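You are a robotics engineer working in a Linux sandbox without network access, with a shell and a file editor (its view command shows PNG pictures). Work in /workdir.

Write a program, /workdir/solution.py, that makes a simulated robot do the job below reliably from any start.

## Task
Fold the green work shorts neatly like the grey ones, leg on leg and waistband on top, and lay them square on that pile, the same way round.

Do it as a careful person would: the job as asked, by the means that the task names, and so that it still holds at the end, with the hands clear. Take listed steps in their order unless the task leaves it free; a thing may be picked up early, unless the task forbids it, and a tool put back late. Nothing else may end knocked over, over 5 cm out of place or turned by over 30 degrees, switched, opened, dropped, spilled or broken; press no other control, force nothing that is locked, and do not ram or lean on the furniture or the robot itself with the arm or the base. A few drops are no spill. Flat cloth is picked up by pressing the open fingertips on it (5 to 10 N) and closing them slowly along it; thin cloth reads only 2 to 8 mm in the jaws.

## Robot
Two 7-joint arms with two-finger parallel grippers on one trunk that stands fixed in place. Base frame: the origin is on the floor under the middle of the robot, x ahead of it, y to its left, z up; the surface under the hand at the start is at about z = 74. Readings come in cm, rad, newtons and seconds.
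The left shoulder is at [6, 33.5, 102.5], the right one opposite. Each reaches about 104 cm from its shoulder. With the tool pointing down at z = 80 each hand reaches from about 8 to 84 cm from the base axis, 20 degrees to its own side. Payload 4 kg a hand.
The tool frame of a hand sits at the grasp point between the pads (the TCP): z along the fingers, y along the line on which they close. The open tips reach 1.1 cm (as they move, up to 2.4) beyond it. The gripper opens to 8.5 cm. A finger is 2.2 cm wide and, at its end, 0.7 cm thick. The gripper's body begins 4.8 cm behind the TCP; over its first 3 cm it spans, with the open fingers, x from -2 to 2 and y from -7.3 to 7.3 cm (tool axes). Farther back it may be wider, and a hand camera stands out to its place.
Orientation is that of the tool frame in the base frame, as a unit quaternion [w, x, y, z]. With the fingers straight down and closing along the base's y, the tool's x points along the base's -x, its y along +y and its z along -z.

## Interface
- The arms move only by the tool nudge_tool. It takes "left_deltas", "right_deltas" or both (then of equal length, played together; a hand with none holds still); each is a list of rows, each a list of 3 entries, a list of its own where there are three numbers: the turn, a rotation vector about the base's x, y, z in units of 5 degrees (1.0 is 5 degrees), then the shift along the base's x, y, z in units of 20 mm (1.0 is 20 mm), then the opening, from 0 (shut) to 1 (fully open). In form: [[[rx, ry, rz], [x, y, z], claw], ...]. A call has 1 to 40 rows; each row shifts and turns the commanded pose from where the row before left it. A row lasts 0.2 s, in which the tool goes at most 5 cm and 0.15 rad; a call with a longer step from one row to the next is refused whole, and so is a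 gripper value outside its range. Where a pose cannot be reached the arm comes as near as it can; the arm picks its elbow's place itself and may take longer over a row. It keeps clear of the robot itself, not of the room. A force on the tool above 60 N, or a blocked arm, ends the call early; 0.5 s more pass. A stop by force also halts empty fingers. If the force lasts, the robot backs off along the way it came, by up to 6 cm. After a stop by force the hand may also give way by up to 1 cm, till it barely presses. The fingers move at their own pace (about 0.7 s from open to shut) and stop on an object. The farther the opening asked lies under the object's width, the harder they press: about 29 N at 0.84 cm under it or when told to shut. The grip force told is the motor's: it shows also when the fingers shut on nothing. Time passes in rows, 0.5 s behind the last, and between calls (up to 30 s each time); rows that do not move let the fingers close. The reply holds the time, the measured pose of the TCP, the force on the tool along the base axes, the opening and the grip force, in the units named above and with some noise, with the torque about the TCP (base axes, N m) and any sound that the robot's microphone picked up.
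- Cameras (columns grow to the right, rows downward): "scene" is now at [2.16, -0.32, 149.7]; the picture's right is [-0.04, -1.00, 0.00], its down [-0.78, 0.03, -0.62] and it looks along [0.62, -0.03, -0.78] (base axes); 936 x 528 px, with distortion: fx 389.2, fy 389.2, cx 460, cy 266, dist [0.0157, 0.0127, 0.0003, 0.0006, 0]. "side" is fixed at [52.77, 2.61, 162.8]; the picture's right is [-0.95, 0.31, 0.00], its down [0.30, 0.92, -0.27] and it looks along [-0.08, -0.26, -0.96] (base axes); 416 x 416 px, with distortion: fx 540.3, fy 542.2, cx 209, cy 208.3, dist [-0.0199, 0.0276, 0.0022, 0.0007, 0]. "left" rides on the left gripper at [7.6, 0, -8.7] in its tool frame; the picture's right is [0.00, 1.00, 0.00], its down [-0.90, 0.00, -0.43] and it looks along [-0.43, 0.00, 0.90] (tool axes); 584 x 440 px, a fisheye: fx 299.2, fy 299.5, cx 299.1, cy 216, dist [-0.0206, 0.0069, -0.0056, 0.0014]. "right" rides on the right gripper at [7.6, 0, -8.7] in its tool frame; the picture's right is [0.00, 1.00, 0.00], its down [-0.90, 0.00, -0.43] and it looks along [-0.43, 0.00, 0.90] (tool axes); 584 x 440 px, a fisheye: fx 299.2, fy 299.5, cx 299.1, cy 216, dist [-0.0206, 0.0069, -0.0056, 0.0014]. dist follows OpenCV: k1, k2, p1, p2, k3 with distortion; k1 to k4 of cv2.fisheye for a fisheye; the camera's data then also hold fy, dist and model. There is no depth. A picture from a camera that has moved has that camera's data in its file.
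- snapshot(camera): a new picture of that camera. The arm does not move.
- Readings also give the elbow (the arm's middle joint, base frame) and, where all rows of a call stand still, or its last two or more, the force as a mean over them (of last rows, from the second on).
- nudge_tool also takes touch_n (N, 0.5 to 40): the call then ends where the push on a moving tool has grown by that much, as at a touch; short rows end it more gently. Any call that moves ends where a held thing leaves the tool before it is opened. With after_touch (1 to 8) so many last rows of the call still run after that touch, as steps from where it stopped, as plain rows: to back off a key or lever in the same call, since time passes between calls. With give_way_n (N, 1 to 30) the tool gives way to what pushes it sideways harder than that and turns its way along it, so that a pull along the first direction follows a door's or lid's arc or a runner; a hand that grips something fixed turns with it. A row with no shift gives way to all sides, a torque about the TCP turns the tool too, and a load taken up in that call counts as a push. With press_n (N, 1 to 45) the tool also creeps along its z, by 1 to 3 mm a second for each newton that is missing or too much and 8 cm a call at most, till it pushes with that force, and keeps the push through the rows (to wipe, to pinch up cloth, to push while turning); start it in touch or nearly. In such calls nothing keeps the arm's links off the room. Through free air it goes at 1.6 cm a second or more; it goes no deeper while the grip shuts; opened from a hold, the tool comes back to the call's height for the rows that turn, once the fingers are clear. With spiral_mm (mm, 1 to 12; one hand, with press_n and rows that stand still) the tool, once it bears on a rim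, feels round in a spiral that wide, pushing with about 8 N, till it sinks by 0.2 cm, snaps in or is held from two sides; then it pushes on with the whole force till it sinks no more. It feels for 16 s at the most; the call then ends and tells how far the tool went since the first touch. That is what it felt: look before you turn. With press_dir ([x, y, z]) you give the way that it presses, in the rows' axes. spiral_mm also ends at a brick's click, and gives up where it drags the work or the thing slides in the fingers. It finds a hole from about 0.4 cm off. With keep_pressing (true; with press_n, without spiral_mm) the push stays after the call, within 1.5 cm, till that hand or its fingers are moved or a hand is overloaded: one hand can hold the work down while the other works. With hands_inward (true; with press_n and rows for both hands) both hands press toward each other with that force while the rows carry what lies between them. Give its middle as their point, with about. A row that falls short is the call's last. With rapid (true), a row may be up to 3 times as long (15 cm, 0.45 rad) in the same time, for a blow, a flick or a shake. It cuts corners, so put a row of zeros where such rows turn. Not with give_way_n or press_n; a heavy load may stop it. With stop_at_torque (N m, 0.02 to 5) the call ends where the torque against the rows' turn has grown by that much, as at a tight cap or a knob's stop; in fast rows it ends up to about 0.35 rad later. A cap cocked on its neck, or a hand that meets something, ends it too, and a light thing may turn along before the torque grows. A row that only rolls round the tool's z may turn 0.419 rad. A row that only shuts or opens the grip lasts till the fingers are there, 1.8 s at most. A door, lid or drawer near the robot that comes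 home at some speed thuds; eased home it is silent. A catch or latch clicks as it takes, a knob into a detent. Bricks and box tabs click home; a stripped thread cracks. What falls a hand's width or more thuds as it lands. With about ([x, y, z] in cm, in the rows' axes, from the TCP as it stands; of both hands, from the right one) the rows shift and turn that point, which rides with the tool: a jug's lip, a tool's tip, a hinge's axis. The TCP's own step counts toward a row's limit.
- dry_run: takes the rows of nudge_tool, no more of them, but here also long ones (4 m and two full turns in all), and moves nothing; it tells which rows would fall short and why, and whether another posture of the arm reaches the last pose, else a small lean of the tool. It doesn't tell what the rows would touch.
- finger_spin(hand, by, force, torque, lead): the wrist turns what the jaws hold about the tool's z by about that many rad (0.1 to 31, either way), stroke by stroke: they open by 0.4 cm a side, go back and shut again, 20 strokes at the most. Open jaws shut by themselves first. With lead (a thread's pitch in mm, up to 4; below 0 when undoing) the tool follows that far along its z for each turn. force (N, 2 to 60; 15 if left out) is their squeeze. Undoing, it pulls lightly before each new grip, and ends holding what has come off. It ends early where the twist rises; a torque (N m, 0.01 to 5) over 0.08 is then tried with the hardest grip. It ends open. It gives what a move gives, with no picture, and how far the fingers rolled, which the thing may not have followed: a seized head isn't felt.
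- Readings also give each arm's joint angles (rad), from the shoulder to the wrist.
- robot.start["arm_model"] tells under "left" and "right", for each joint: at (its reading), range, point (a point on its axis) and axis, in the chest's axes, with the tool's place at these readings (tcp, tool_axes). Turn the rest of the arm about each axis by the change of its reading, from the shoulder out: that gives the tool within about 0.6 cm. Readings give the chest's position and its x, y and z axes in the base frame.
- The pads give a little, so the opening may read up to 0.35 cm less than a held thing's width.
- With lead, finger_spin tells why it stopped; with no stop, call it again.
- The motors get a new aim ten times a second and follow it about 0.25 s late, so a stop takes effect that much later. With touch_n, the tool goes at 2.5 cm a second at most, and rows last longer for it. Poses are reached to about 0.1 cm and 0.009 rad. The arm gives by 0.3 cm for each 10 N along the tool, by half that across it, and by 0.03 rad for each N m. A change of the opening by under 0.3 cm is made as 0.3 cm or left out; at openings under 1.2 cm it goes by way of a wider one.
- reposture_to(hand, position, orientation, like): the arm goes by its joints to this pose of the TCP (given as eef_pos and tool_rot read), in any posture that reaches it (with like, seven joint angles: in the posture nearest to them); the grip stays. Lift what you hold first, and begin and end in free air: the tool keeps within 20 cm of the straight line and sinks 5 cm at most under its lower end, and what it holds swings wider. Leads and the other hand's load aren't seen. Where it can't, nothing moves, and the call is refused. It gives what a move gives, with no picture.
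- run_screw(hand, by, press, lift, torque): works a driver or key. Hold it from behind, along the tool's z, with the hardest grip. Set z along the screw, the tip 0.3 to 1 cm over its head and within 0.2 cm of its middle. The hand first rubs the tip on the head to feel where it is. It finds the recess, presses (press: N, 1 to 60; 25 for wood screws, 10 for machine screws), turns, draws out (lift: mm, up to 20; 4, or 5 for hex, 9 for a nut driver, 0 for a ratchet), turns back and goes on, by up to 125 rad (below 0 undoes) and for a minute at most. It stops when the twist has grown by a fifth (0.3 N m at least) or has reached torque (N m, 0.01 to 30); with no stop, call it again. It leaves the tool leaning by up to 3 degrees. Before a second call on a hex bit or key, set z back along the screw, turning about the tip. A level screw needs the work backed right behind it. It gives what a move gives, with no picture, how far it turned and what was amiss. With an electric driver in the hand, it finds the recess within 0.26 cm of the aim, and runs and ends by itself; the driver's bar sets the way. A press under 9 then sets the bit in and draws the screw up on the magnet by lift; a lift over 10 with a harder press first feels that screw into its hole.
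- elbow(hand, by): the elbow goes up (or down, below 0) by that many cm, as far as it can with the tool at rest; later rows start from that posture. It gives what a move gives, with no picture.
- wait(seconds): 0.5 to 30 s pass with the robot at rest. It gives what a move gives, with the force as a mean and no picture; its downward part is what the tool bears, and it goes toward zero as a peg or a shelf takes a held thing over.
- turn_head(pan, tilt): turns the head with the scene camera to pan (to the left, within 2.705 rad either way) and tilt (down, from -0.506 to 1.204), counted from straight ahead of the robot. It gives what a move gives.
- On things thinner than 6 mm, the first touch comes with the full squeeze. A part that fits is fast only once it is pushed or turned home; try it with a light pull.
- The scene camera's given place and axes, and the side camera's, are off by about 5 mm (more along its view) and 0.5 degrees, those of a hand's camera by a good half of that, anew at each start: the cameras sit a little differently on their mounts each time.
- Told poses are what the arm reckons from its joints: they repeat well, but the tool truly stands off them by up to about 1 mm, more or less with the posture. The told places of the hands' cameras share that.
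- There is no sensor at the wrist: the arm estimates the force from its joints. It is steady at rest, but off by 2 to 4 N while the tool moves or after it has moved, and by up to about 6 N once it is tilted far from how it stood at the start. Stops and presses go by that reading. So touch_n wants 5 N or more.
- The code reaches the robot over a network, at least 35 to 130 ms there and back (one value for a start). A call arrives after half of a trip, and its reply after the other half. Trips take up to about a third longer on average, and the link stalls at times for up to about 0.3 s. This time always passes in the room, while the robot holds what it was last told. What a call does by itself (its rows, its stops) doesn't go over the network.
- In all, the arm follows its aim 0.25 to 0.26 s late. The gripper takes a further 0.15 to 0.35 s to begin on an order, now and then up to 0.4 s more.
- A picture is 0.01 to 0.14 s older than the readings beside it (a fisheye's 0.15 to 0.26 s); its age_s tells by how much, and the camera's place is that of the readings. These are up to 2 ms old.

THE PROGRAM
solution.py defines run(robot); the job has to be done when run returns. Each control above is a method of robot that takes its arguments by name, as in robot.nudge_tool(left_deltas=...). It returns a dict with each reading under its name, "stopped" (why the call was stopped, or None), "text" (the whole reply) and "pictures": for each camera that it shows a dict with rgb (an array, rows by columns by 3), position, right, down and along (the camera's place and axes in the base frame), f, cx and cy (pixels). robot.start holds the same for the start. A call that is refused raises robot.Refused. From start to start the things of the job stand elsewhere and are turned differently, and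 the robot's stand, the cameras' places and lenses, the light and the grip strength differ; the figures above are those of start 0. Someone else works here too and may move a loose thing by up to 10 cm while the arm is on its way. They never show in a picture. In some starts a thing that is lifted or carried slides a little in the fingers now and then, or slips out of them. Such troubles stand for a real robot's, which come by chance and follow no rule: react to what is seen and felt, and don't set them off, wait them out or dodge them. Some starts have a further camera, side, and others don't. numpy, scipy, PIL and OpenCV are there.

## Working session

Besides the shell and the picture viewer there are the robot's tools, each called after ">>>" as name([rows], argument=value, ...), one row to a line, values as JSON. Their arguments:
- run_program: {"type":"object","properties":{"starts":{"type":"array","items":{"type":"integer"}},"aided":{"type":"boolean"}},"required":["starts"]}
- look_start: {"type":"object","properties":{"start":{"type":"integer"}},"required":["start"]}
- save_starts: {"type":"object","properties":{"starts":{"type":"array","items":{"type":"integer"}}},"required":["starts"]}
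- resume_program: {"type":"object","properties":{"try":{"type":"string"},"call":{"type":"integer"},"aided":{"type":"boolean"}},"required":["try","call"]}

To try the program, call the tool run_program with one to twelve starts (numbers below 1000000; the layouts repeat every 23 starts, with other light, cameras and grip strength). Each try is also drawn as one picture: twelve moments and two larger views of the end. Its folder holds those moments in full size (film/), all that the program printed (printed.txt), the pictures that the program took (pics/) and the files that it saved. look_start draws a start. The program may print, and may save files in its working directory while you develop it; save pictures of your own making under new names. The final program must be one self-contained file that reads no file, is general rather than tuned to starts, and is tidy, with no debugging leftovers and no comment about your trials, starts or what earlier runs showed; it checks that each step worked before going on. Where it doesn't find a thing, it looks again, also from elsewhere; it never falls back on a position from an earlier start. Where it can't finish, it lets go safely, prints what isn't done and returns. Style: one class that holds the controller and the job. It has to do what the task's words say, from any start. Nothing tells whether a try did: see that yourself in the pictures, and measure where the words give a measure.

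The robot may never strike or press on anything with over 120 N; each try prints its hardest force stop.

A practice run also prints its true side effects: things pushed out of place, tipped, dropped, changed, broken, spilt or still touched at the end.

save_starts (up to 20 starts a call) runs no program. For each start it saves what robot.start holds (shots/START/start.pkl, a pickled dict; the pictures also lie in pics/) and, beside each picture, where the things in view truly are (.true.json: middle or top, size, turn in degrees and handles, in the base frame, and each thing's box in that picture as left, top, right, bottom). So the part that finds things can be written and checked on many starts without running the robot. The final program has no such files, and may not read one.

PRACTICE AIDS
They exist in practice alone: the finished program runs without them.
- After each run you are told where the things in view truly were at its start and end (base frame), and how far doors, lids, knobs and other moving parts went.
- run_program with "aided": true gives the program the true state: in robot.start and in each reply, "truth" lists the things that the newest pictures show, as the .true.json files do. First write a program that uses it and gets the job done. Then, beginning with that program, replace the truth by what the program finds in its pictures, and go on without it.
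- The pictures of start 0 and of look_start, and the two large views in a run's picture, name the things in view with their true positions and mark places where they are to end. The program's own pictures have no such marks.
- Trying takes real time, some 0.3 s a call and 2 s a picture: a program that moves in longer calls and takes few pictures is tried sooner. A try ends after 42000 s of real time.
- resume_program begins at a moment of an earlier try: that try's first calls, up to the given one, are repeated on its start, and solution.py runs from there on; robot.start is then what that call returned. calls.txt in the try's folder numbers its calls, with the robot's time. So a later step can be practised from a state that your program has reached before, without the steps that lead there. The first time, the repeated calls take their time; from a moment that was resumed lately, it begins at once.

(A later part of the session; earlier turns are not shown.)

View /workdir/out/a.png

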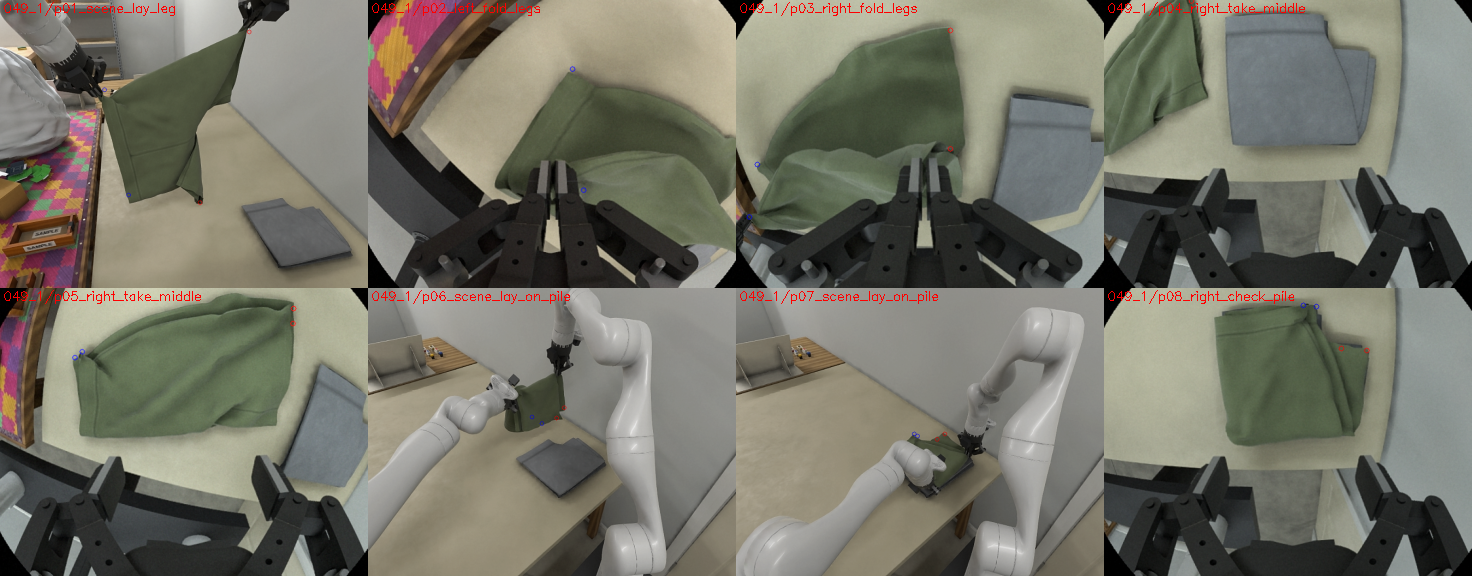

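```bash
cd /workdir && wc -l dev/src/* && cat dev/src/00_head.py dev/src/10_motion.py
```

```text
   82 dev/src/00_head.py
  305 dev/src/10_motion.py
  173 dev/src/20_sight.py
  160 dev/src/30_spread.py
   86 dev/src/40_fold.py
   16 dev/src/90_job.py
  822 total
"""Fold the green shorts like the grey ones and lay them square on their pile.

Lengths are in cm and angles in degrees, in the robot's base frame unless a name says otherwise.
"""
import itertools

import cv2
import numpy as np
from scipy.ndimage import map_coordinates
from scipy.optimize import least_squares
from scipy.spatial import cKDTree
from scipy.spatial.transform import Rotation

HANDS = ("left", "right")
OTHER = {"left": "right", "right": "left"}
SIDE = {"left": 1, "right": -1}
SHOULDER = {"left": np.array([6.0, 33.5, 102.5]), "right": np.array([6.0, -33.5, 102.5])}
UPPER_ARM, FOREARM = 42.0, 31.4
ARM = 72.2                      # longest way from shoulder to wrist that is used
WRIST_TO_TIP = 33.35            # wrist centre to the shut fingertips
TCP_TO_TIP = 2.4
JAW = 8.5                       # widest opening
TABLE = 74.0                    # height of the table top
PILE = 77.2                     # height of the top of the pile
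TRANSIT = 88.0                  # fingertips at this height pass over everything on the tables
SEAM = 44.0                     # span of hands that hold a side seam straight
CELL = 0.2                      # grid of the top views

# One leg of the shorts as (way down from the waist, way out from the centre seam).
LEG = np.array([[0, 0], [0, 18.3], [4, 18.6], [14, 23.6], [26, 27.6], [34, 28.8], [45.5, 29.6], [45.5, 5], [30, 0]])


class ShortsFolder:
    """Controller and job.

    A pose is [x, y, z, heading, lean x, lean y]: the place of the shut fingertips, the direction
    in which the hand's camera stands out (the jaws close across it) and the way the fingers lean.
    A frame is (origin, yaw). A shape is the top view of a piece of cloth (see shape_of).
    """

    def __init__(self, robot):
        self.robot = robot
        self.reading = robot.start
        self.heading = {hand: self.away(hand, self.reading[hand + "_eef_pos"])
                        - side * np.degrees(self.reading[hand + "_joint angles"][6]) for hand, side in SIDE.items()}
        self.opening = {hand: JAW for hand in HANDS}
        self.held = {}              # direction of the cloth in each hand's jaws from its heading; newest grip last
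        self.table = None           # frame at the table's near left corner
        self.table_width = None
        self.pile = None            # measures of the pile (see measure_parcel)
        self.work = None            # frame on the free part of the table, square to it
        self.crease = None          # frame at the middle of the line on which leg is to be folded onto leg
        self.leg = None             # frame at the middle of the waist, with the first axis down the legs
        self.gaze = None

    # ---------------------------------------------------------------- geometry

    @staticmethod
    def unit(angle):
        return np.array([np.cos(np.radians(angle)), np.sin(np.radians(angle))])

    @staticmethod
    def bearing(vector):
        return float(np.degrees(np.arctan2(vector[1], vector[0])))

    @staticmethod
    def wrap(angle, about=0.0):
        return (angle - about + 180) % 360 - 180 + about

    def out_of(self, frame, points):
        """Base coordinates of points given in a frame."""
        origin, yaw = frame
        return origin + np.asarray(points, float) @ np.array([self.unit(yaw), self.unit(yaw + 90)])

    def into(self, frame, points):
        """A frame's coordinates of points given in the base frame."""
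        origin, yaw = frame
        return (np.asarray(points, float)[..., :2] - origin) @ np.array([self.unit(yaw), self.unit(yaw + 90)]).T

    def spot(self, frame, ahead, aside, height):
        return np.array([*self.out_of(frame, [ahead, aside]), height])

    # ------------------------------------------------------------------ motion

    @staticmethod
    def tilt_of(pose):
        return Rotation.from_rotvec(np.radians([pose[5], -pose[4], 0]))

    def turn_of(self, pose):
        return self.tilt_of(pose) * Rotation.from_euler("xz", [180, pose[3]], degrees=True)

    def axis_of(self, pose):
        return self.tilt_of(pose).apply([0, 0, -1])

    def pose_now(self, hand):
        w, x, y, z = self.reading[hand + "_tool_rot"]
        turn = Rotation.from_quat([x, y, z, w])
        axis = turn.apply([0, 0, 1])
        lean = np.degrees(np.arccos(np.clip(-axis[2], -1, 1))) * self.unit(self.bearing(axis))
        pose = np.array([*(self.reading[hand + "_eef_pos"] + TCP_TO_TIP * axis), 0, *lean])
        pose[3] = self.wrap(self.bearing((self.tilt_of(pose).inv() * turn).apply([1, 0, 0])), self.heading[hand])
        return pose

    def away(self, hand, point):
        """Direction from a hand's shoulder to a point."""
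        return self.bearing(np.asarray(point)[:2] - SHOULDER[hand][:2])

    @staticmethod
    def strain(hand, point, axes):
        """How awkward it is for an arm to have its fingertips at a point, for each direction of the fingers."""
        wrists = np.asarray(point) - WRIST_TO_TIP * axes - SHOULDER[hand]
        span = np.linalg.norm(wrists, axis=1)
        at_wrist, at_shoulder = (np.arccos(np.clip((span ** 2 + near ** 2 - far ** 2) / (2 * span * near), -1, 1))
                                 for near, far in ((FOREARM, UPPER_ARM), (UPPER_ARM, FOREARM)))
        bend = np.arccos(np.clip((axes * wrists).sum(1) / span, -1, 1)) - at_wrist
        steep = np.degrees(np.arcsin(wrists[:, 2] / span) + at_shoulder) - 78       # the elbow would flip over the shoulder
        return np.where((span > ARM) | (span < 27) | (bend > 1.45), np.inf, 4 * steep.clip(0) + 8 * (span - ARM + 1.4).clip(0))

    def least_lean(self, hand, point, direction, preferred=0.0):
        """The lean toward a direction, nearest to the preferred one, that reaches a point; or None."""
        leans = np.arange(-60.0, 100.0)
        axes = np.column_stack([np.outer(np.sin(np.radians(leans)), self.unit(direction)), -np.cos(np.radians(leans))])
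        cost = abs(leans - preferred) + self.strain(hand, point, axes)
        return leans[cost.argmin()] if cost.min() < np.inf else None

    def in_reach(self, hand, point, most=85.0):
        lean = self.least_lean(hand, point, self.away(hand, point))
        return lean is not None and lean <= most

    def pose_at(self, hand, point, heading, preferred=0.0):
        """The most upright pose in reach at a point."""
        direction = self.away(hand, point)
        lean = self.least_lean(hand, point, direction, preferred)
        if lean is None:
            raise RuntimeError(f"the {hand} hand cannot reach {np.round(point).tolist()}")
        return np.array([*point, heading, *(lean * self.unit(direction))])

    def pose_on(self, hand, point, heading, give=90.0, preferred=0.0):
        """A pose with both fingertips level at a point, near a heading or its opposite: as far
        points need a lean, and that only goes across the jaws, the heading may give way."""
        direction, options = self.away(hand, point), []
        for change in np.arange(-give, give + 1, 5.0):
            for turned in (self.wrap(heading + change, direction), self.wrap(heading + change + 180, direction)):
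                lean = self.least_lean(hand, point, turned, preferred) if abs(turned - direction) < 110 else None
                if lean is not None and -35 <= lean <= 58:
                    pose = np.array([*point, turned, *(lean * self.unit(turned))])
                    pose[2] += 1.1 * abs(np.sin(np.radians(lean)))
                    if self.clear_of_neighbour(pose):
                        options.append((abs(lean - preferred) + 0.7 * abs(change) + 0.02 * abs(turned - direction), pose))
        if not options:
            raise RuntimeError(f"the {hand} hand cannot get at {np.round(point).tolist()}")
        return min(options, key=lambda option: option[0])[1]

    def clear_of_neighbour(self, pose):
        """Whether the hand stays out of the higher table on the left and the things on it."""
        body = [[x, y, z] for x, half, depths in ((2, 7.3, (-7, -10)), (-2, 7.3, (-7, -10)), (10, 4.5, (-10, -13)),
                                                 (-4.5, 4.5, (-12, -20)), (0, 5, (0,)))
                for y in (-half, half) for z in depths]
        points = pose[:3] + self.turn_of(pose).apply(body)
        return bool(((self.into(self.table, points)[:, 1] < 0) | (points[:, 2] > TRANSIT - 1)).all())

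    def nudge(self, rows, **options):
        try:
            self.reading = self.robot.nudge_tool(**{hand + "_deltas": part for hand, part in rows.items()}, **options)
        except self.robot.Refused as refusal:
            raise RuntimeError(f"a move was refused: {refusal}") from None
        for hand in rows:
            self.heading[hand] = self.pose_now(hand)[3]

    def move(self, paths, pace=4.7, rest=0, **options):
        """Take hands through poses, in step with each other, at most so many cm a row."""
        paths = {hand: np.atleast_2d(path) for hand, path in paths.items()}
        tracks = {hand: [self.pose_now(hand)] for hand in paths}
        for index, stride in enumerate(np.broadcast_to(pace, len(next(iter(paths.values()))))):
            count = 1
            for hand, path in paths.items():
                change = path[index] - tracks[hand][-1]
                lean = np.linalg.norm(change[4:])
                turn = np.radians(np.hypot(abs(change[3]) + 0.5 * lean, lean))
                count = max(count, (np.linalg.norm(change[:3]) + TCP_TO_TIP * np.radians(lean)) / stride, turn / 0.14)
            for hand, path in paths.items():
                between = np.linspace(tracks[hand][-1], path[index], int(np.ceil(count)) + 1)[1:-1]
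                tracks[hand] += [self.drawn_in(hand, pose) for pose in between] + [path[index]]
        tracks = {hand: track + track[-1:] * rest for hand, track in tracks.items()}
        done, length = 0, len(next(iter(tracks.values()))) - 1
        while done < length:
            last = length if length - done <= 40 else done + 20
            self.heading.update({hand: track[last][3] for hand, track in tracks.items()})
            self.nudge({hand: self.rows_of(hand, track[done:last + 1]) for hand, track in tracks.items()}, **options)
            self.check_hold()
            misses = np.max([np.linalg.norm(np.array(track)[done:last + 1, :3] - self.pose_now(hand)[:3], axis=1)
                             for hand, track in tracks.items()], axis=0)
            if self.reading["stopped"] and "touch_n" in options:
                return
            reached = last if misses[-1] < 1.5 else done + int(misses.argmin())
            if self.reading["stopped"] or reached == done or misses.min() > 5:
                raise RuntimeError(f"a move fell {misses[-1]:.0f} cm short ({self.reading['stopped']})")
            done = reached
            if done < last:
                length += 1
                for hand, track in tracks.items():
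                    self.heading[hand] = track[done][3]
                    track[done:done + 1] = np.linspace(self.pose_now(hand), track[done + 1], 3)[:2]

    def drawn_in(self, hand, pose):
        """A pose on the way, moved toward the shoulder if it is out of reach."""
        wrist = pose[:3] - WRIST_TO_TIP * self.axis_of(pose) - SHOULDER[hand]
        return pose - np.r_[wrist * max(0, 1 - ARM / np.linalg.norm(wrist)), 0, 0, 0]

    def rows_of(self, hand, track):
        turns = [self.turn_of(pose) for pose in track]
        places = [pose[:3] - TCP_TO_TIP * self.axis_of(pose) for pose in track]
        return [[(np.degrees((turns[i + 1] * turns[i].inv()).as_rotvec()) / 5).tolist(),
                 ((places[i + 1] - places[i]) / 2).tolist(), self.opening[hand] / JAW] for i in range(len(track) - 1)]

    def stay(self, hands, rows=1, **options):
        """Rows without motion, in which the jaws go to their opening or the hands press."""
        self.nudge({hand: [[[0, 0, 0], [0, 0, 0], self.opening[hand] / JAW]] * rows for hand in hands}, **options)

    def check_hold(self):
        for hand in self.held:
            if self.reading[hand + "_finger_gap"] < 0.09:
                raise RuntimeError(f"the {hand} hand has no cloth")

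    @staticmethod
    def raised(pose, by):
        return pose + np.array([0, 0, by, 0, 0, 0])

    def travel(self, goals):
        """Take empty hands to poses, rising first where they are low."""
        paths = {}
        for hand, goal in goals.items():
            now = self.pose_now(hand)
            far = np.linalg.norm(goal[:2] - now[:2]) > 12
            start = self.raised(now, max(0, (TRANSIT if far else min(goal[2], TRANSIT)) - now[2]))
            paths[hand] = [self.pose_at(hand, start[:3], now[3]) if np.linalg.norm(now[4:]) > 3 else start, goal]
        self.move(paths)

    def release(self, hands, opening=5.0):
        self.opening.update({hand: opening for hand in hands})
        for hand in hands:
            self.held.pop(hand, None)
        self.stay(hands)

    def park(self):
        """Put the empty hands beside the place of work, out of the head camera's way."""
        points = {hand: self.spot(self.work, 2, 43 * SIDE[hand], 100) for hand in HANDS if hand not in self.held}
        goals = {hand: self.pose_at(hand, point, self.away(hand, point)) for hand, point in points.items()
                 if np.linalg.norm(self.pose_now(hand)[:3] - point) > 3}
        if goals:
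            self.travel(goals)
            self.untwist(goals)

    def untwist(self, hands):
        """Bring arms whose elbow has gone over or round the shoulder back to the plain posture."""
        for hand in hands:
            joints, place = self.reading[hand + "_joint angles"], self.reading[hand + "_eef_pos"]
            if joints[1] < 0 or abs(joints[2]) > 1.7 or abs(joints[4]) > 1.7:
                away = self.away(hand, place)
                first, last = -SIDE[hand] * np.radians([away, self.heading[hand] - away])
                try:
                    self.reading = self.robot.reposture_to(hand=hand, position=place, orientation=self.reading[hand + "_tool_rot"],
                                                           like=[float(first), 0.3, 0.0, 1.7, 0.0, 1.2, float(last)])
                except self.robot.Refused:
                    pass

    def look(self, name):
        """A camera's picture and data, with a mask of where its own fingers don't block its view."""
        camera = dict(self.robot.snapshot(camera=name)["pictures"][name])
        camera["clear"] = np.ones(camera["rgb"].shape[:2], np.uint8)
        if name in HANDS:
            pose, inner = self.pose_now(name), self.reading[name + "_finger_gap"] / 2 - 0.3
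            for spans in (((-1.3, 1.3), (inner, inner + 2.2), (0.2, -4)), ((-1.3, 1.3), (-inner, -inner - 2.2), (0.2, -4)),
                          ((-2, 2), (inner, 7.5), (-4, -7)), ((-2, 2), (-inner, -7.5), (-4, -7)), ((-2, 2), (-8, 8), (-6.5, -9))):
                corners = pose[:3] + self.turn_of(pose).apply(list(itertools.product(*spans)))
                cv2.fillConvexPoly(camera["clear"], cv2.convexHull(np.int32(self.project(camera, corners))), 0)
        return camera

    def turn_head(self, point):
        if self.gaze is None or np.linalg.norm(self.gaze - point) > 8:
            self.gaze = np.array(point)
            self.reading = self.robot.turn_head(pan=float(np.radians(self.bearing(point))),
                                                tilt=float(min(1.2, np.arctan2(149 - point[2], np.hypot(*point[:2])))))

    def overview(self, height=TABLE + 0.6):
        """The shorts as the head camera sees them."""
        for ahead, aside in ((20, -5), (25, -35), (45, 10)):
            middle = self.spot(self.work, ahead, aside, TABLE)
            self.turn_head(middle)
            shape = self.shape_of(self.look("scene"), "green", middle, 65, height)
            if shape and shape["area"] > 100:
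                return shape
        raise RuntimeError("the shorts are not in sight")

    def viewpoint(self, hand, point, heading, distance):
        """The most upright pose from which the hand's camera has a point in plain view."""
        options = []
        for lean in range(-45, 70, 3):
            pose = np.array([0, 0, 0, heading, *(lean * self.unit(self.away(hand, point)))])
            pose[:3] = point - self.turn_of(pose).apply([7.6 - 0.17 * distance, 0, distance - 11.1])
            options.append((abs(lean - 6) + self.strain(hand, pose[:3], self.axis_of(pose)[None])[0], pose))
        cost, pose = min(options, key=lambda option: option[0])
        if cost == np.inf:
            raise RuntimeError(f"the {hand} hand cannot look at {np.round(point).tolist()}")
        return pose

    def inspect(self, hand, colour, point, height, heading=None, radius=34):
        """A piece of cloth as a hand's camera sees it from above."""
        self.travel({hand: self.viewpoint(hand, [*point, height], self.away(hand, point) if heading is None else heading, 37)})
        shape = self.shape_of(self.look(hand), colour, point, radius, height)
        if shape is None:
            raise RuntimeError(f"the {colour} shorts are not where they were")
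        return shape

    # ------------------------------------------------------------------- grips

    @staticmethod
    def shortening(opening):
        """How much shorter the fingers are at an opening than when shut."""
        return TCP_TO_TIP + 3.28 - np.sqrt(5.72 ** 2 - (opening / 2 - 0.55) ** 2)

    def touch_pose(self, hand, point, heading, opening, height, **limits):
        """The pose in which open fingertips are at a height over a point."""
        pose = self.pose_on(hand, [*point, height], heading, **limits)
        pose[2] += self.shortening(opening) * self.axis_of(pose)[2]
        return pose

    def hover_over(self, pose):
        return self.raised(pose + np.r_[-10 * self.axis_of(pose), 0, 0, 0], 4)

    def shut_on_cloth(self, poses, press=7.0):
        """Press open fingertips down and close them along the cloth."""
        self.move(poses, pace=4)
        self.stay(poses, 3, press_n=press, press_dir=[0, 0, -1])
        self.opening.update({hand: 0.0 for hand in poses})
        self.stay(poses, press_n=press, press_dir=[0, 0, -1])

    def pinch_tip(self, hand, tip, opening=5.0, inside=1.6):
        """Take a tip of the cloth, given as (point, way inward), after a close look."""
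        def pose_for(heading, give=90.0):
            return self.touch_pose(hand, point + inside * self.unit(inward), heading, opening, TABLE + 0.7, give=give)

        point, inward = tip
        self.opening[hand] = opening
        for _ in range(3):
            self.travel({hand: self.hover_over(pose_for(inward))})
            expected, shape = point, self.shape_of(self.look(hand), "green", point, 16, TABLE + 0.6)
            if shape is None:
                raise RuntimeError("the cloth is not where it was")
            point, inward = self.tip_of(shape, near=expected, within=9)
            self.note("tip", expected, point, inward)
            if np.linalg.norm(point - expected) < 3.5:
                break
        pose = pose_for(inward)
        if abs(pose[3] - self.heading[hand]) > 60:
            pose = pose_for(self.heading[hand], 30)
        self.move({hand: self.raised(pose, 5)})
        self.shut_on_cloth({hand: pose})
        self.held[hand] = inward - pose[3]
        self.check_hold()

    def holding(self, hand, point, cloth, lean=0.0):
        """A pose at a point in which the cloth runs out of the jaws in a given direction."""
        direction = self.away(hand, point)
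        heading = self.wrap(cloth - self.held[hand], self.wrap(self.heading[hand], direction))
        return self.pose_at(hand, point, float(np.clip(heading, direction - 125, direction + 125)), lean)

    def bar(self, frame, ahead, aside, height, span, rise=0.0):
        """Places for both hands, a span apart across a frame, the right one higher by a rise;
        they come back from a given distance ahead as far as their reach needs."""
        half = np.sqrt(span ** 2 - rise ** 2) / 2
        for shortened in np.arange(ahead, ahead - 60, -1.0):
            points = {hand: self.spot(frame, shortened, aside + side * half, height - side * rise / 2) for hand, side in SIDE.items()}
            if all(self.in_reach(hand, point) for hand, point in points.items()):
                return points
        raise RuntimeError("the hands cannot both reach the place")

    def carry(self, stations, back=0.0, leans=None, **options):
        """Move what both hands hold through places. The cloth leaves each pair of jaws toward the
        other hand, turned back toward the robot by a given angle."""
        self.move({hand: [self.holding(hand, points[hand], self.bearing(points[OTHER[hand]] - points[hand]) - side * back,
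                                       leans[hand] if leans else 0.0) for points in stations]
                   for hand, side in SIDE.items()}, **options)

    def span(self):
        return float(np.linalg.norm(self.pose_now("left")[:3] - self.pose_now("right")[:3]))
```

```bash
cd /workdir && cat dev/src/20_sight.py dev/src/30_spread.py
```

```text
    # ------------------------------------------------------------------- sight

    @staticmethod
    def project(camera, points):
        """Pixels at which a camera sees points."""
        offset = np.asarray(points, float) - np.asarray(camera["position"])
        x, y, z = (offset @ np.asarray(camera[axis]) for axis in ("right", "down", "along"))
        k = list(camera.get("dist", [0] * 5))
        if camera.get("model") == "fisheye":
            radius = np.maximum(np.hypot(x, y), 1e-9)
            angle = np.arctan2(radius, z)
            scale = angle * np.polyval([*k[3::-1], 1], angle ** 2) / radius
            u, v = x * scale, y * scale
        else:
            a, b = x / np.maximum(z, 1e-3), y / np.maximum(z, 1e-3)
            r2 = np.minimum(a * a + b * b, 9)
            scale = np.polyval([k[4], k[1], k[0], 1], r2)
            u = a * scale + 2 * k[2] * a * b + k[3] * (r2 + 2 * a * a)
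            v = b * scale + k[2] * (r2 + 2 * b * b) + 2 * k[3] * a * b
        return np.stack([camera["cx"] + camera["f"] * u, camera["cy"] + camera.get("fy", camera["f"]) * v], -1)

    @staticmethod
    def colours(camera):
        """Masks of table top, green and grey, told apart by how their hue differs from the table's."""
        red, green, blue = np.log(cv2.GaussianBlur(camera["rgb"].astype(np.float32), (0, 0), 1.0) + 2).transpose(2, 0, 1)
        tint, cool = red + blue - 2 * green, blue - red
        beige = (tint > -0.24) & (tint < -0.03) & (cool < -0.04) & (cool > -0.45) & (green > np.log(80))
        if beige.sum() < 500:
            beige = green >= np.median(green)
        tint, cool, light = (image - np.median(image[beige]) for image in (tint, cool, green))
        return {"table": (abs(tint) < 0.06) & (abs(cool) < 0.08) & (light > -0.45),
                "green": (tint < -0.11) & (tint > -0.55) & (abs(cool) < 0.25) & (green > np.log(22)),
                "grey": (tint > 0.02) & (cool > 0.11) & (light < 0.1)}

    def sample(self, camera, image, points):
        """An image's values at a grid of points in space."""
        pixels = np.clip(self.project(camera, points), -10, 1e4).astype(np.float32)
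        return cv2.remap(image.astype(np.float32), pixels[..., 0], pixels[..., 1], cv2.INTER_LINEAR)

    def top_view(self, camera, image, corner, size, height, cell=CELL):
        """An image resampled on a level plane; rows run along x and columns along y from a corner."""
        steps = np.arange(0, size, cell)
        x, y = np.meshgrid(corner[0] + steps, corner[1] + steps, indexing="ij")
        return self.sample(camera, image, np.dstack([x, y, np.full_like(x, height)])), np.dstack([x, y])

    @staticmethod
    def largest(mask):
        """The largest blob of a mask, with its holes filled, and its outline as (row, column)."""
        mask = cv2.morphologyEx(mask.astype(np.uint8), cv2.MORPH_OPEN, np.ones((3, 3), np.uint8))
        outlines = cv2.findContours(mask, cv2.RETR_EXTERNAL, cv2.CHAIN_APPROX_NONE)[0]
        if not outlines:
            return mask, np.zeros((0, 2))
        outline = max(outlines, key=cv2.contourArea)
        return cv2.drawContours(np.zeros_like(mask), [outline], -1, 1, -1), outline[:, 0, ::-1].astype(float)

    def shape_of(self, camera, colour, centre, radius, height):
        """Top view of the largest thing of a colour on the table around a centre, or None."""
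        corner = np.asarray(centre[:2], float) - radius
        view, grid = self.top_view(camera, self.colours(camera)[colour], corner, 2 * radius, height)
        ahead, aside = self.into(self.table, grid).transpose(2, 0, 1)
        mask, outline = self.largest((view > 0.5) & (ahead > -3) & (aside < 0.5) & (aside > 2.5 - self.table_width))
        if mask.sum() * CELL ** 2 < 6:
            return None
        depth = cv2.distanceTransform(mask, cv2.DIST_L2, 5) - cv2.distanceTransform(1 - mask, cv2.DIST_L2, 5)
        hidden = np.uint8(self.top_view(camera, camera["clear"], corner, 2 * radius, height)[0] < 0.5)
        hidden[[0, -1]] = hidden[:, [0, -1]] = 1
        seen = cv2.dilate(hidden, np.ones((5, 5), np.uint8))[tuple(np.int32(outline).T)] == 0
        if seen.sum() < 10:
            return None
        return {"corner": corner, "cells": grid[mask > 0], "edge": corner + outline[seen] * CELL,
                "cover": grid[(mask | hidden) > 0], "area": mask.sum() * CELL ** 2,
                "depth": cv2.GaussianBlur(np.float64(depth) * CELL, (0, 0), 1.0)}

    @staticmethod
    def depth_in(shape, points):
        """How far points lie inside a shape (below 0: outside)."""
        return map_coordinates(shape["depth"], ((np.atleast_2d(points) - shape["corner"]) / CELL).T, order=1, mode="nearest")

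    def tip_of(self, shape, direction=None, near=None, within=np.inf):
        """A sharp tip of a shape as (point, way inward): the one that stands out in a direction,
        the one near a point, or the sharpest of all."""
        edge, cells = shape["edge"], shape["cover"]
        around = cKDTree(cells)
        score = -30 * around.query_ball_point(edge, 2.9, return_length=True) * CELL ** 2 / (np.pi * 2.9 ** 2)
        if direction is not None:
            score += edge @ self.unit(direction)
        if near is not None:
            distance = np.linalg.norm(edge - near, axis=1)
            if distance.min() > within:
                raise RuntimeError("the cloth is not where it was")
            score -= np.where(distance > within, np.inf, 0.7 * distance)
        point = edge[score.argmax()]
        return point, self.bearing(cells[around.query_ball_point(point, 3.0)].mean(0) - point)

    def silhouette(self):
        """The hanging shorts as the head camera sees them: cells as (way down from the hands, way
        to the left of their middle), in the upright plane through the hands."""
        tips = np.array([self.pose_now(hand)[:3] for hand in HANDS if hand in self.held])
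        middle = tips.mean(0)
        across = self.bearing(tips[0] - tips[1]) if len(tips) == 2 else self.bearing(middle) + 90
        self.turn_head(middle - [0, 0, 32])
        camera, cell = self.look("scene"), 0.5
        down, aside = np.meshgrid(np.arange(-4, 80, cell), np.arange(-45, 45, cell), indexing="ij")
        points = middle + np.dstack([aside[..., None] * self.unit(across), -down])
        mask, _ = self.largest(self.sample(camera, self.colours(camera)["green"], points) > 0.5)
        cells = np.column_stack([down[mask > 0], aside[mask > 0]])
        for offset in (tips[:, :2] - middle[:2]) @ self.unit(across):
            if (np.linalg.norm(cells - [0, offset], axis=1) < 16).sum() * cell ** 2 < 15:
                raise RuntimeError("the shorts have slipped from a hand")
        return cells

    def edge_line(self, points, direction):
        """Direction and one point of the straight line along which most of the points lie."""
        if len(points) < 10:
            raise RuntimeError("the folded shorts have no straight edge")
        dx, dy, x, y = cv2.fitLine(np.float32(points), cv2.DIST_HUBER, 0.3, 0.01, 0.01).ravel()
        return (self.bearing([dx, dy]) - direction + 90) % 180 - 90 + direction, np.array([x, y], float)

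    def find_table(self, cameras):
        """Take the table's frame and width from pictures; tell whether they show them."""
        corner, cell = np.array([0.0, -130.0]), 0.5
        view = np.max([self.top_view(camera, self.colours(camera)["table"], corner, 240, TABLE, cell)[0]
                       for camera in cameras], axis=0)
        solid = cv2.morphologyEx(np.uint8(view > 0.5), cv2.MORPH_OPEN, np.ones((7, 7), np.uint8))
        mask, outline = self.largest(solid)
        if mask.sum() * cell ** 2 < 4000:
            return False
        edge = corner + outline * cell
        turns = np.arange(-45, 45.0)
        piles = [sum((np.bincount(np.int32(axis - axis.min())) ** 2).sum() for axis in self.into((0, yaw), edge).T)
                 for yaw in turns]
        yaw = turns[np.argmax(piles)]
        ahead, aside = self.into((0, yaw), edge).T
        front = ahead < np.percentile(ahead, 3) + 60
        sides = []
        for values in (ahead[front], -aside[front], aside[front]):
            values = values[values < np.percentile(values, 2) + 25]
            mode = values.min() + 1 + np.convolve(np.bincount(np.int32(values - values.min())), [1, 1]).argmax() - 1
            sides.append(np.median(values[abs(values - mode) < 2]))
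        self.table = (self.out_of((0, yaw), [sides[0], -sides[1]]), yaw)
        self.table_width = -sides[1] - sides[2]
        return self.table_width > 85

    def measure_parcel(self, shape, yaw=None):
        """Measures of folded shorts: a frame at the corner where their two folds meet, with the
        first axis toward the waistband, and their length and width. Without a yaw to start from,
        the gap between waistband and hems tells which way round they lie."""
        edge = shape["edge"]
        if yaw is None:
            yaw = min(cv2.minAreaRect(np.float32(edge))[2] + np.arange(4) * 90,
                      key=lambda turn: (edge @ self.unit(turn - 45)).max() - shape["cells"].mean(0) @ self.unit(turn - 45))
        for _ in range(3):
            ahead, aside = self.into((0, yaw), edge).T
            along, across = (ahead - ahead.min()) / np.ptp(ahead), (aside.max() - aside) / np.ptp(aside)
            side_yaw, side = self.edge_line(edge[(across < 0.25) & (abs(along - 0.5) < 0.36)], yaw)
            fold_yaw, fold = self.edge_line(edge[(along < 0.25) & (abs(across - 0.46) < 0.33)], yaw + 90)
            yaw = (side_yaw + fold_yaw - 90) / 2
        frame = (self.out_of((0, yaw), [fold @ self.unit(yaw), side @ self.unit(yaw + 90)]), self.wrap(yaw))
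        ahead, aside = self.into(frame, edge).T
        band = (ahead > 0.7 * ahead.max()) & (aside < -2.5) & (aside > -14)
        return {"frame": frame, "length": float(np.median(ahead[band])) if band.any() else 0.0,
                "width": float(-np.percentile(aside, 2)), "skew": fold_yaw - 90 - side_yaw}

    def fit_leg(self, shape, frame):
        """Fit one leg's outline to a shape, from a first guess of its frame. Gives the frame and,
        for each stretch of the outline, how far inside the shape its points lie."""
        stretches = [np.linspace(a, b, 3 + int(np.linalg.norm(a - b) / 1.5))[1:-1] for a, b in zip(LEG, np.roll(LEG, -1, 0))]
        points = np.vstack(stretches)
        fit = least_squares(lambda p: self.depth_in(shape, self.out_of((p[:2], p[2]), points)),
                            [*frame[0], frame[1]], loss="soft_l1", f_scale=0.5, x_scale=[1, 1, 2])
        frame = (fit.x[:2], fit.x[2])
        return frame, [self.depth_in(shape, self.out_of(frame, stretch)) for stretch in stretches]

    # ------------------------------------------------------------------ survey

    def survey(self):
        """Find the table and the pile, and choose the place of work."""
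        cameras = [self.robot.start["pictures"]["scene"]]
        self.move({hand: self.pose_at(hand, [36, 43 * side, 95], 20 * side) for hand, side in SIDE.items()})
        self.untwist(HANDS)
        for point in ([55, -14, TABLE], [50, -40, TABLE], [55, 15, TABLE], [35, -50, TABLE]):
            self.turn_head(np.array(point))
            cameras.append(self.look("scene"))
            if self.find_table(cameras):
                middle = self.out_of(self.table, [40, -self.table_width / 2])
                piles = [self.shape_of(camera, "grey", middle, 60, PILE) for camera in cameras]
                if any(piles):
                    break
        else:
            raise RuntimeError("the table with the pile is not in sight")
        self.measure_pile(max(filter(None, piles), key=lambda pile: pile["area"])["cells"].mean(0))
        self.crease = self.choose_crease()
        ahead, aside = self.into(self.table, self.crease[0])
        self.work = (self.out_of(self.table, [min(ahead, 14), aside]), self.table[1])
        self.note("work", self.into(self.table, self.crease[0]), self.crease[1] - self.table[1], self.runway(self.crease)[1],
                  "pile", self.into(self.table, self.pile["frame"][0]), self.pile["frame"][1] - self.table[1])
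        return self.take_corner

    def measure_pile(self, middle):
        """Measure the pile with the right hand's camera, from right above it."""
        self.opening["right"] = JAW
        for _ in range(4):
            shape = self.inspect("right", "grey", middle, PILE, self.table[1])
            expected, middle = middle, shape["cells"].mean(0)
            if np.linalg.norm(middle - expected) < 5:
                self.pile = self.measure_parcel(shape)
                return
        raise RuntimeError("the pile cannot be measured")

    def runway(self, crease):
        """The line along which the shorts are trailed onto the table, as a frame at its near end,
        and its length. It runs at a slant, which draws the hem of the lower leg out sideways."""
        frame, steps = (self.out_of(crease, [-9, 0]), crease[1] - 28), np.arange(60.0)
        distances = [np.linalg.norm(self.out_of(frame, np.column_stack([steps, np.full_like(steps, side * SEAM / 2)]))
                                    - SHOULDER[hand][:2], axis=1) for hand, side in SIDE.items()]
        return frame, steps[np.max(distances, axis=0) < 97].max(initial=0)

    def choose_crease(self):
        """The frame in which the spread shorts are on the free table and best within reach."""
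        pile = self.into(self.table, self.pile["frame"][0])[1]

        def score(crease):
            ends = {hand: self.out_of(crease, [-9, 21 * side]) for hand, side in SIDE.items()}
            waist, hem = (self.into(self.table, self.out_of(crease, points)) for points in ([[0, 23], [18, 23]], [[0, -23], [30, -25]]))
            margins = [waist[0, 0] - 5, hem[0, 0] - 5, *(-6 - waist[:, 1]), *(hem[:, 1] - pile), (self.runway(crease)[1] - 46) / 3,
                       *((end[0] - 20) / 2 for end in ends.values()),
                       *((np.linalg.norm(end - SHOULDER[hand][:2]) - 22) / 2 for hand, end in ends.items()),
                       (99 - np.linalg.norm(self.out_of(crease, [30, -23]) - SHOULDER["right"][:2])) / 2]
            return -np.exp(-np.array(margins)).sum()

        return max(((self.out_of(self.table, [ahead, pile / 2 + aside]), self.table[1] + turn)
                    for turn in range(0, 21, 2) for ahead in range(6, 24) for aside in range(-8, 1)), key=score)

    # --------------------------------------------------------------- spreading

    def take_corner(self):
        """The left hand takes the sharpest tip of the shorts, however they lie."""
        self.park()
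        shape = self.inspect("left", "green", self.overview(TABLE + 3)["cells"].mean(0), TABLE + 0.7, radius=40)
        self.pinch_tip("left", self.tip_of(shape), opening=4.2, inside=0.9)
        return self.take_lowest

    def reach_ahead(self, hand, aside, height, distance):
        """How far ahead in the frame of work a hand gets within a distance of its shoulder."""
        ahead, offset = self.into(self.work, SHOULDER[hand])
        return ahead + np.sqrt(distance ** 2 - (aside - offset) ** 2 - (height - SHOULDER[hand][2]) ** 2)

    def hang(self, hand, aside):
        """Let the shorts hang from one hand; gives how far ahead, and how far down they reach."""
        if OTHER[hand] in self.held:
            self.release([OTHER[hand]])
        self.park()
        now = self.pose_now(hand)
        ahead = min(32, self.reach_ahead(hand, aside, 146, 100), self.reach_ahead(OTHER[hand], aside, TABLE, 95))
        top = self.holding(hand, self.spot(self.work, ahead, aside, 146), self.work[1] - 90 * SIDE[hand])
        rise = self.pose_at(hand, [*(now[:2] + top[:2]) / 2, max(now[2] + 5, 108)], now[3])
        self.move({hand: [self.pose_at(hand, now[:3] + [0, 0, 5], now[3]), rise, top]}, rest=2)
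        return ahead, self.silhouette()[:, 0].max()

    def trail(self, hand, places):
        """Take one hand through places in the frame of work, with the cloth trailing behind it."""
        points = [self.spot(self.work, *place) for place in places]
        behind = self.bearing(points[0] - points[-1])
        self.move({hand: [self.holding(hand, point, behind) for point in points]}, pace=4.2)
        return behind

    def take_lowest(self):
        """Let the shorts hang from the newest grip, trail their lowest tip on the table and take it."""
        hand = list(self.held)[-1]
        start, end = (-14, 24) if hand == "left" else (14, -20)
        ahead, length = self.hang(hand, start)
        self.note("hang", hand, ahead, length)
        touch = min(TABLE + length + 3, 143)
        behind = self.trail(hand, [(ahead, start, touch), ((ahead + 10) / 2, (start + end) / 2, touch - 13),
                                   (8, end, max(touch - 34, 92))])
        self.pinch_tip(OTHER[hand], self.tip_of(self.overview(), (behind + self.wrap(self.work[1] - 90 * SIDE[hand], behind)) / 2))
        return self.stretch

    def stretch(self):
        """Draw the two tips apart: their distance and the way the shorts hang tell which corners they are."""
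        self.move({hand: self.raised(self.pose_now(hand), 4) for hand in HANDS})
        self.carry([self.bar(self.work, 26, 0, 135, span) for span in (34, SEAM - 1)], pace=[4.7, 1.5], rest=2)
        sag, left, right = self.drape()
        if sag < 4.5:
            if max(left, right) > 42 and min(left, right) < 33:
                return self.lay_leg if left > right else self.hand_over
            return self.take_lowest
        self.carry([self.bar(self.work, 26, 0, 135, 56)], pace=1.5, rest=2)
        _, left, right = self.drape()
        if min(left, right) > 33:
            return self.take_waist
        if max(left, right) > 33:
            return self.take_apex if left > right else self.hand_over
        return self.take_lowest

    def drape(self):
        """How far the cloth sags between the hands, and how far it hangs down left and right of the middle."""
        cells = self.silhouette()
        depths = [cells[abs(cells[:, 1]) < 4, 0].min(initial=50)]
        depths += [cells[abs(cells[:, 1] - aside) < 2, 0].max(initial=0) for aside in (13, -13)]
        self.note("drape", self.span(), *depths, len(cells) / 4)
        return depths

    def lay_roughly(self, hand):
        """Trail what hangs between the hands onto the table, where a hand can reach its far end, and free that hand."""
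        span, aside = self.span() - 1, 23 - self.span() / 2
        end = min(4, self.reach_ahead(hand, 10, TABLE, 97) - 40)
        self.carry([self.bar(self.work, ahead, aside, height, span)
                    for ahead, height in ((26, 133), (end + 40, 123), (end + 36, 115), (end + 15, 95), (end, 83))], pace=4.2)
        self.release([hand])

    def take_apex(self):
        """Held by a waist corner (left) and the far hem corner, the shorts hang in a point: the other hem corner."""
        self.lay_roughly("right")
        self.pinch_tip("right", self.tip_of(self.overview(), self.work[1]), opening=5.5, inside=1.8)
        return self.stretch

    def take_waist(self):
        """Held by both hem corners, the shorts hang with the waist down."""
        self.lay_roughly("left")
        self.pinch_tip("left", self.tip_of(self.overview(), self.work[1] + 30))
        return self.stretch

    def hand_over(self):
        """The right hand has a waist corner: lay it down for the left hand."""
        ahead, length = self.hang("right", -4)
        self.trail("right", [(ahead, -4, min(TABLE + length, 143)), (min(ahead, 22), 12, 110), (14, 4, 92), (6, -10, TABLE + 1.5)])
        corner = self.pose_now("right")[:2]
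        self.release(["right"])
        self.park()
        self.pinch_tip("left", self.tip_of(self.overview(), near=corner, within=10))
        return self.take_lowest
```

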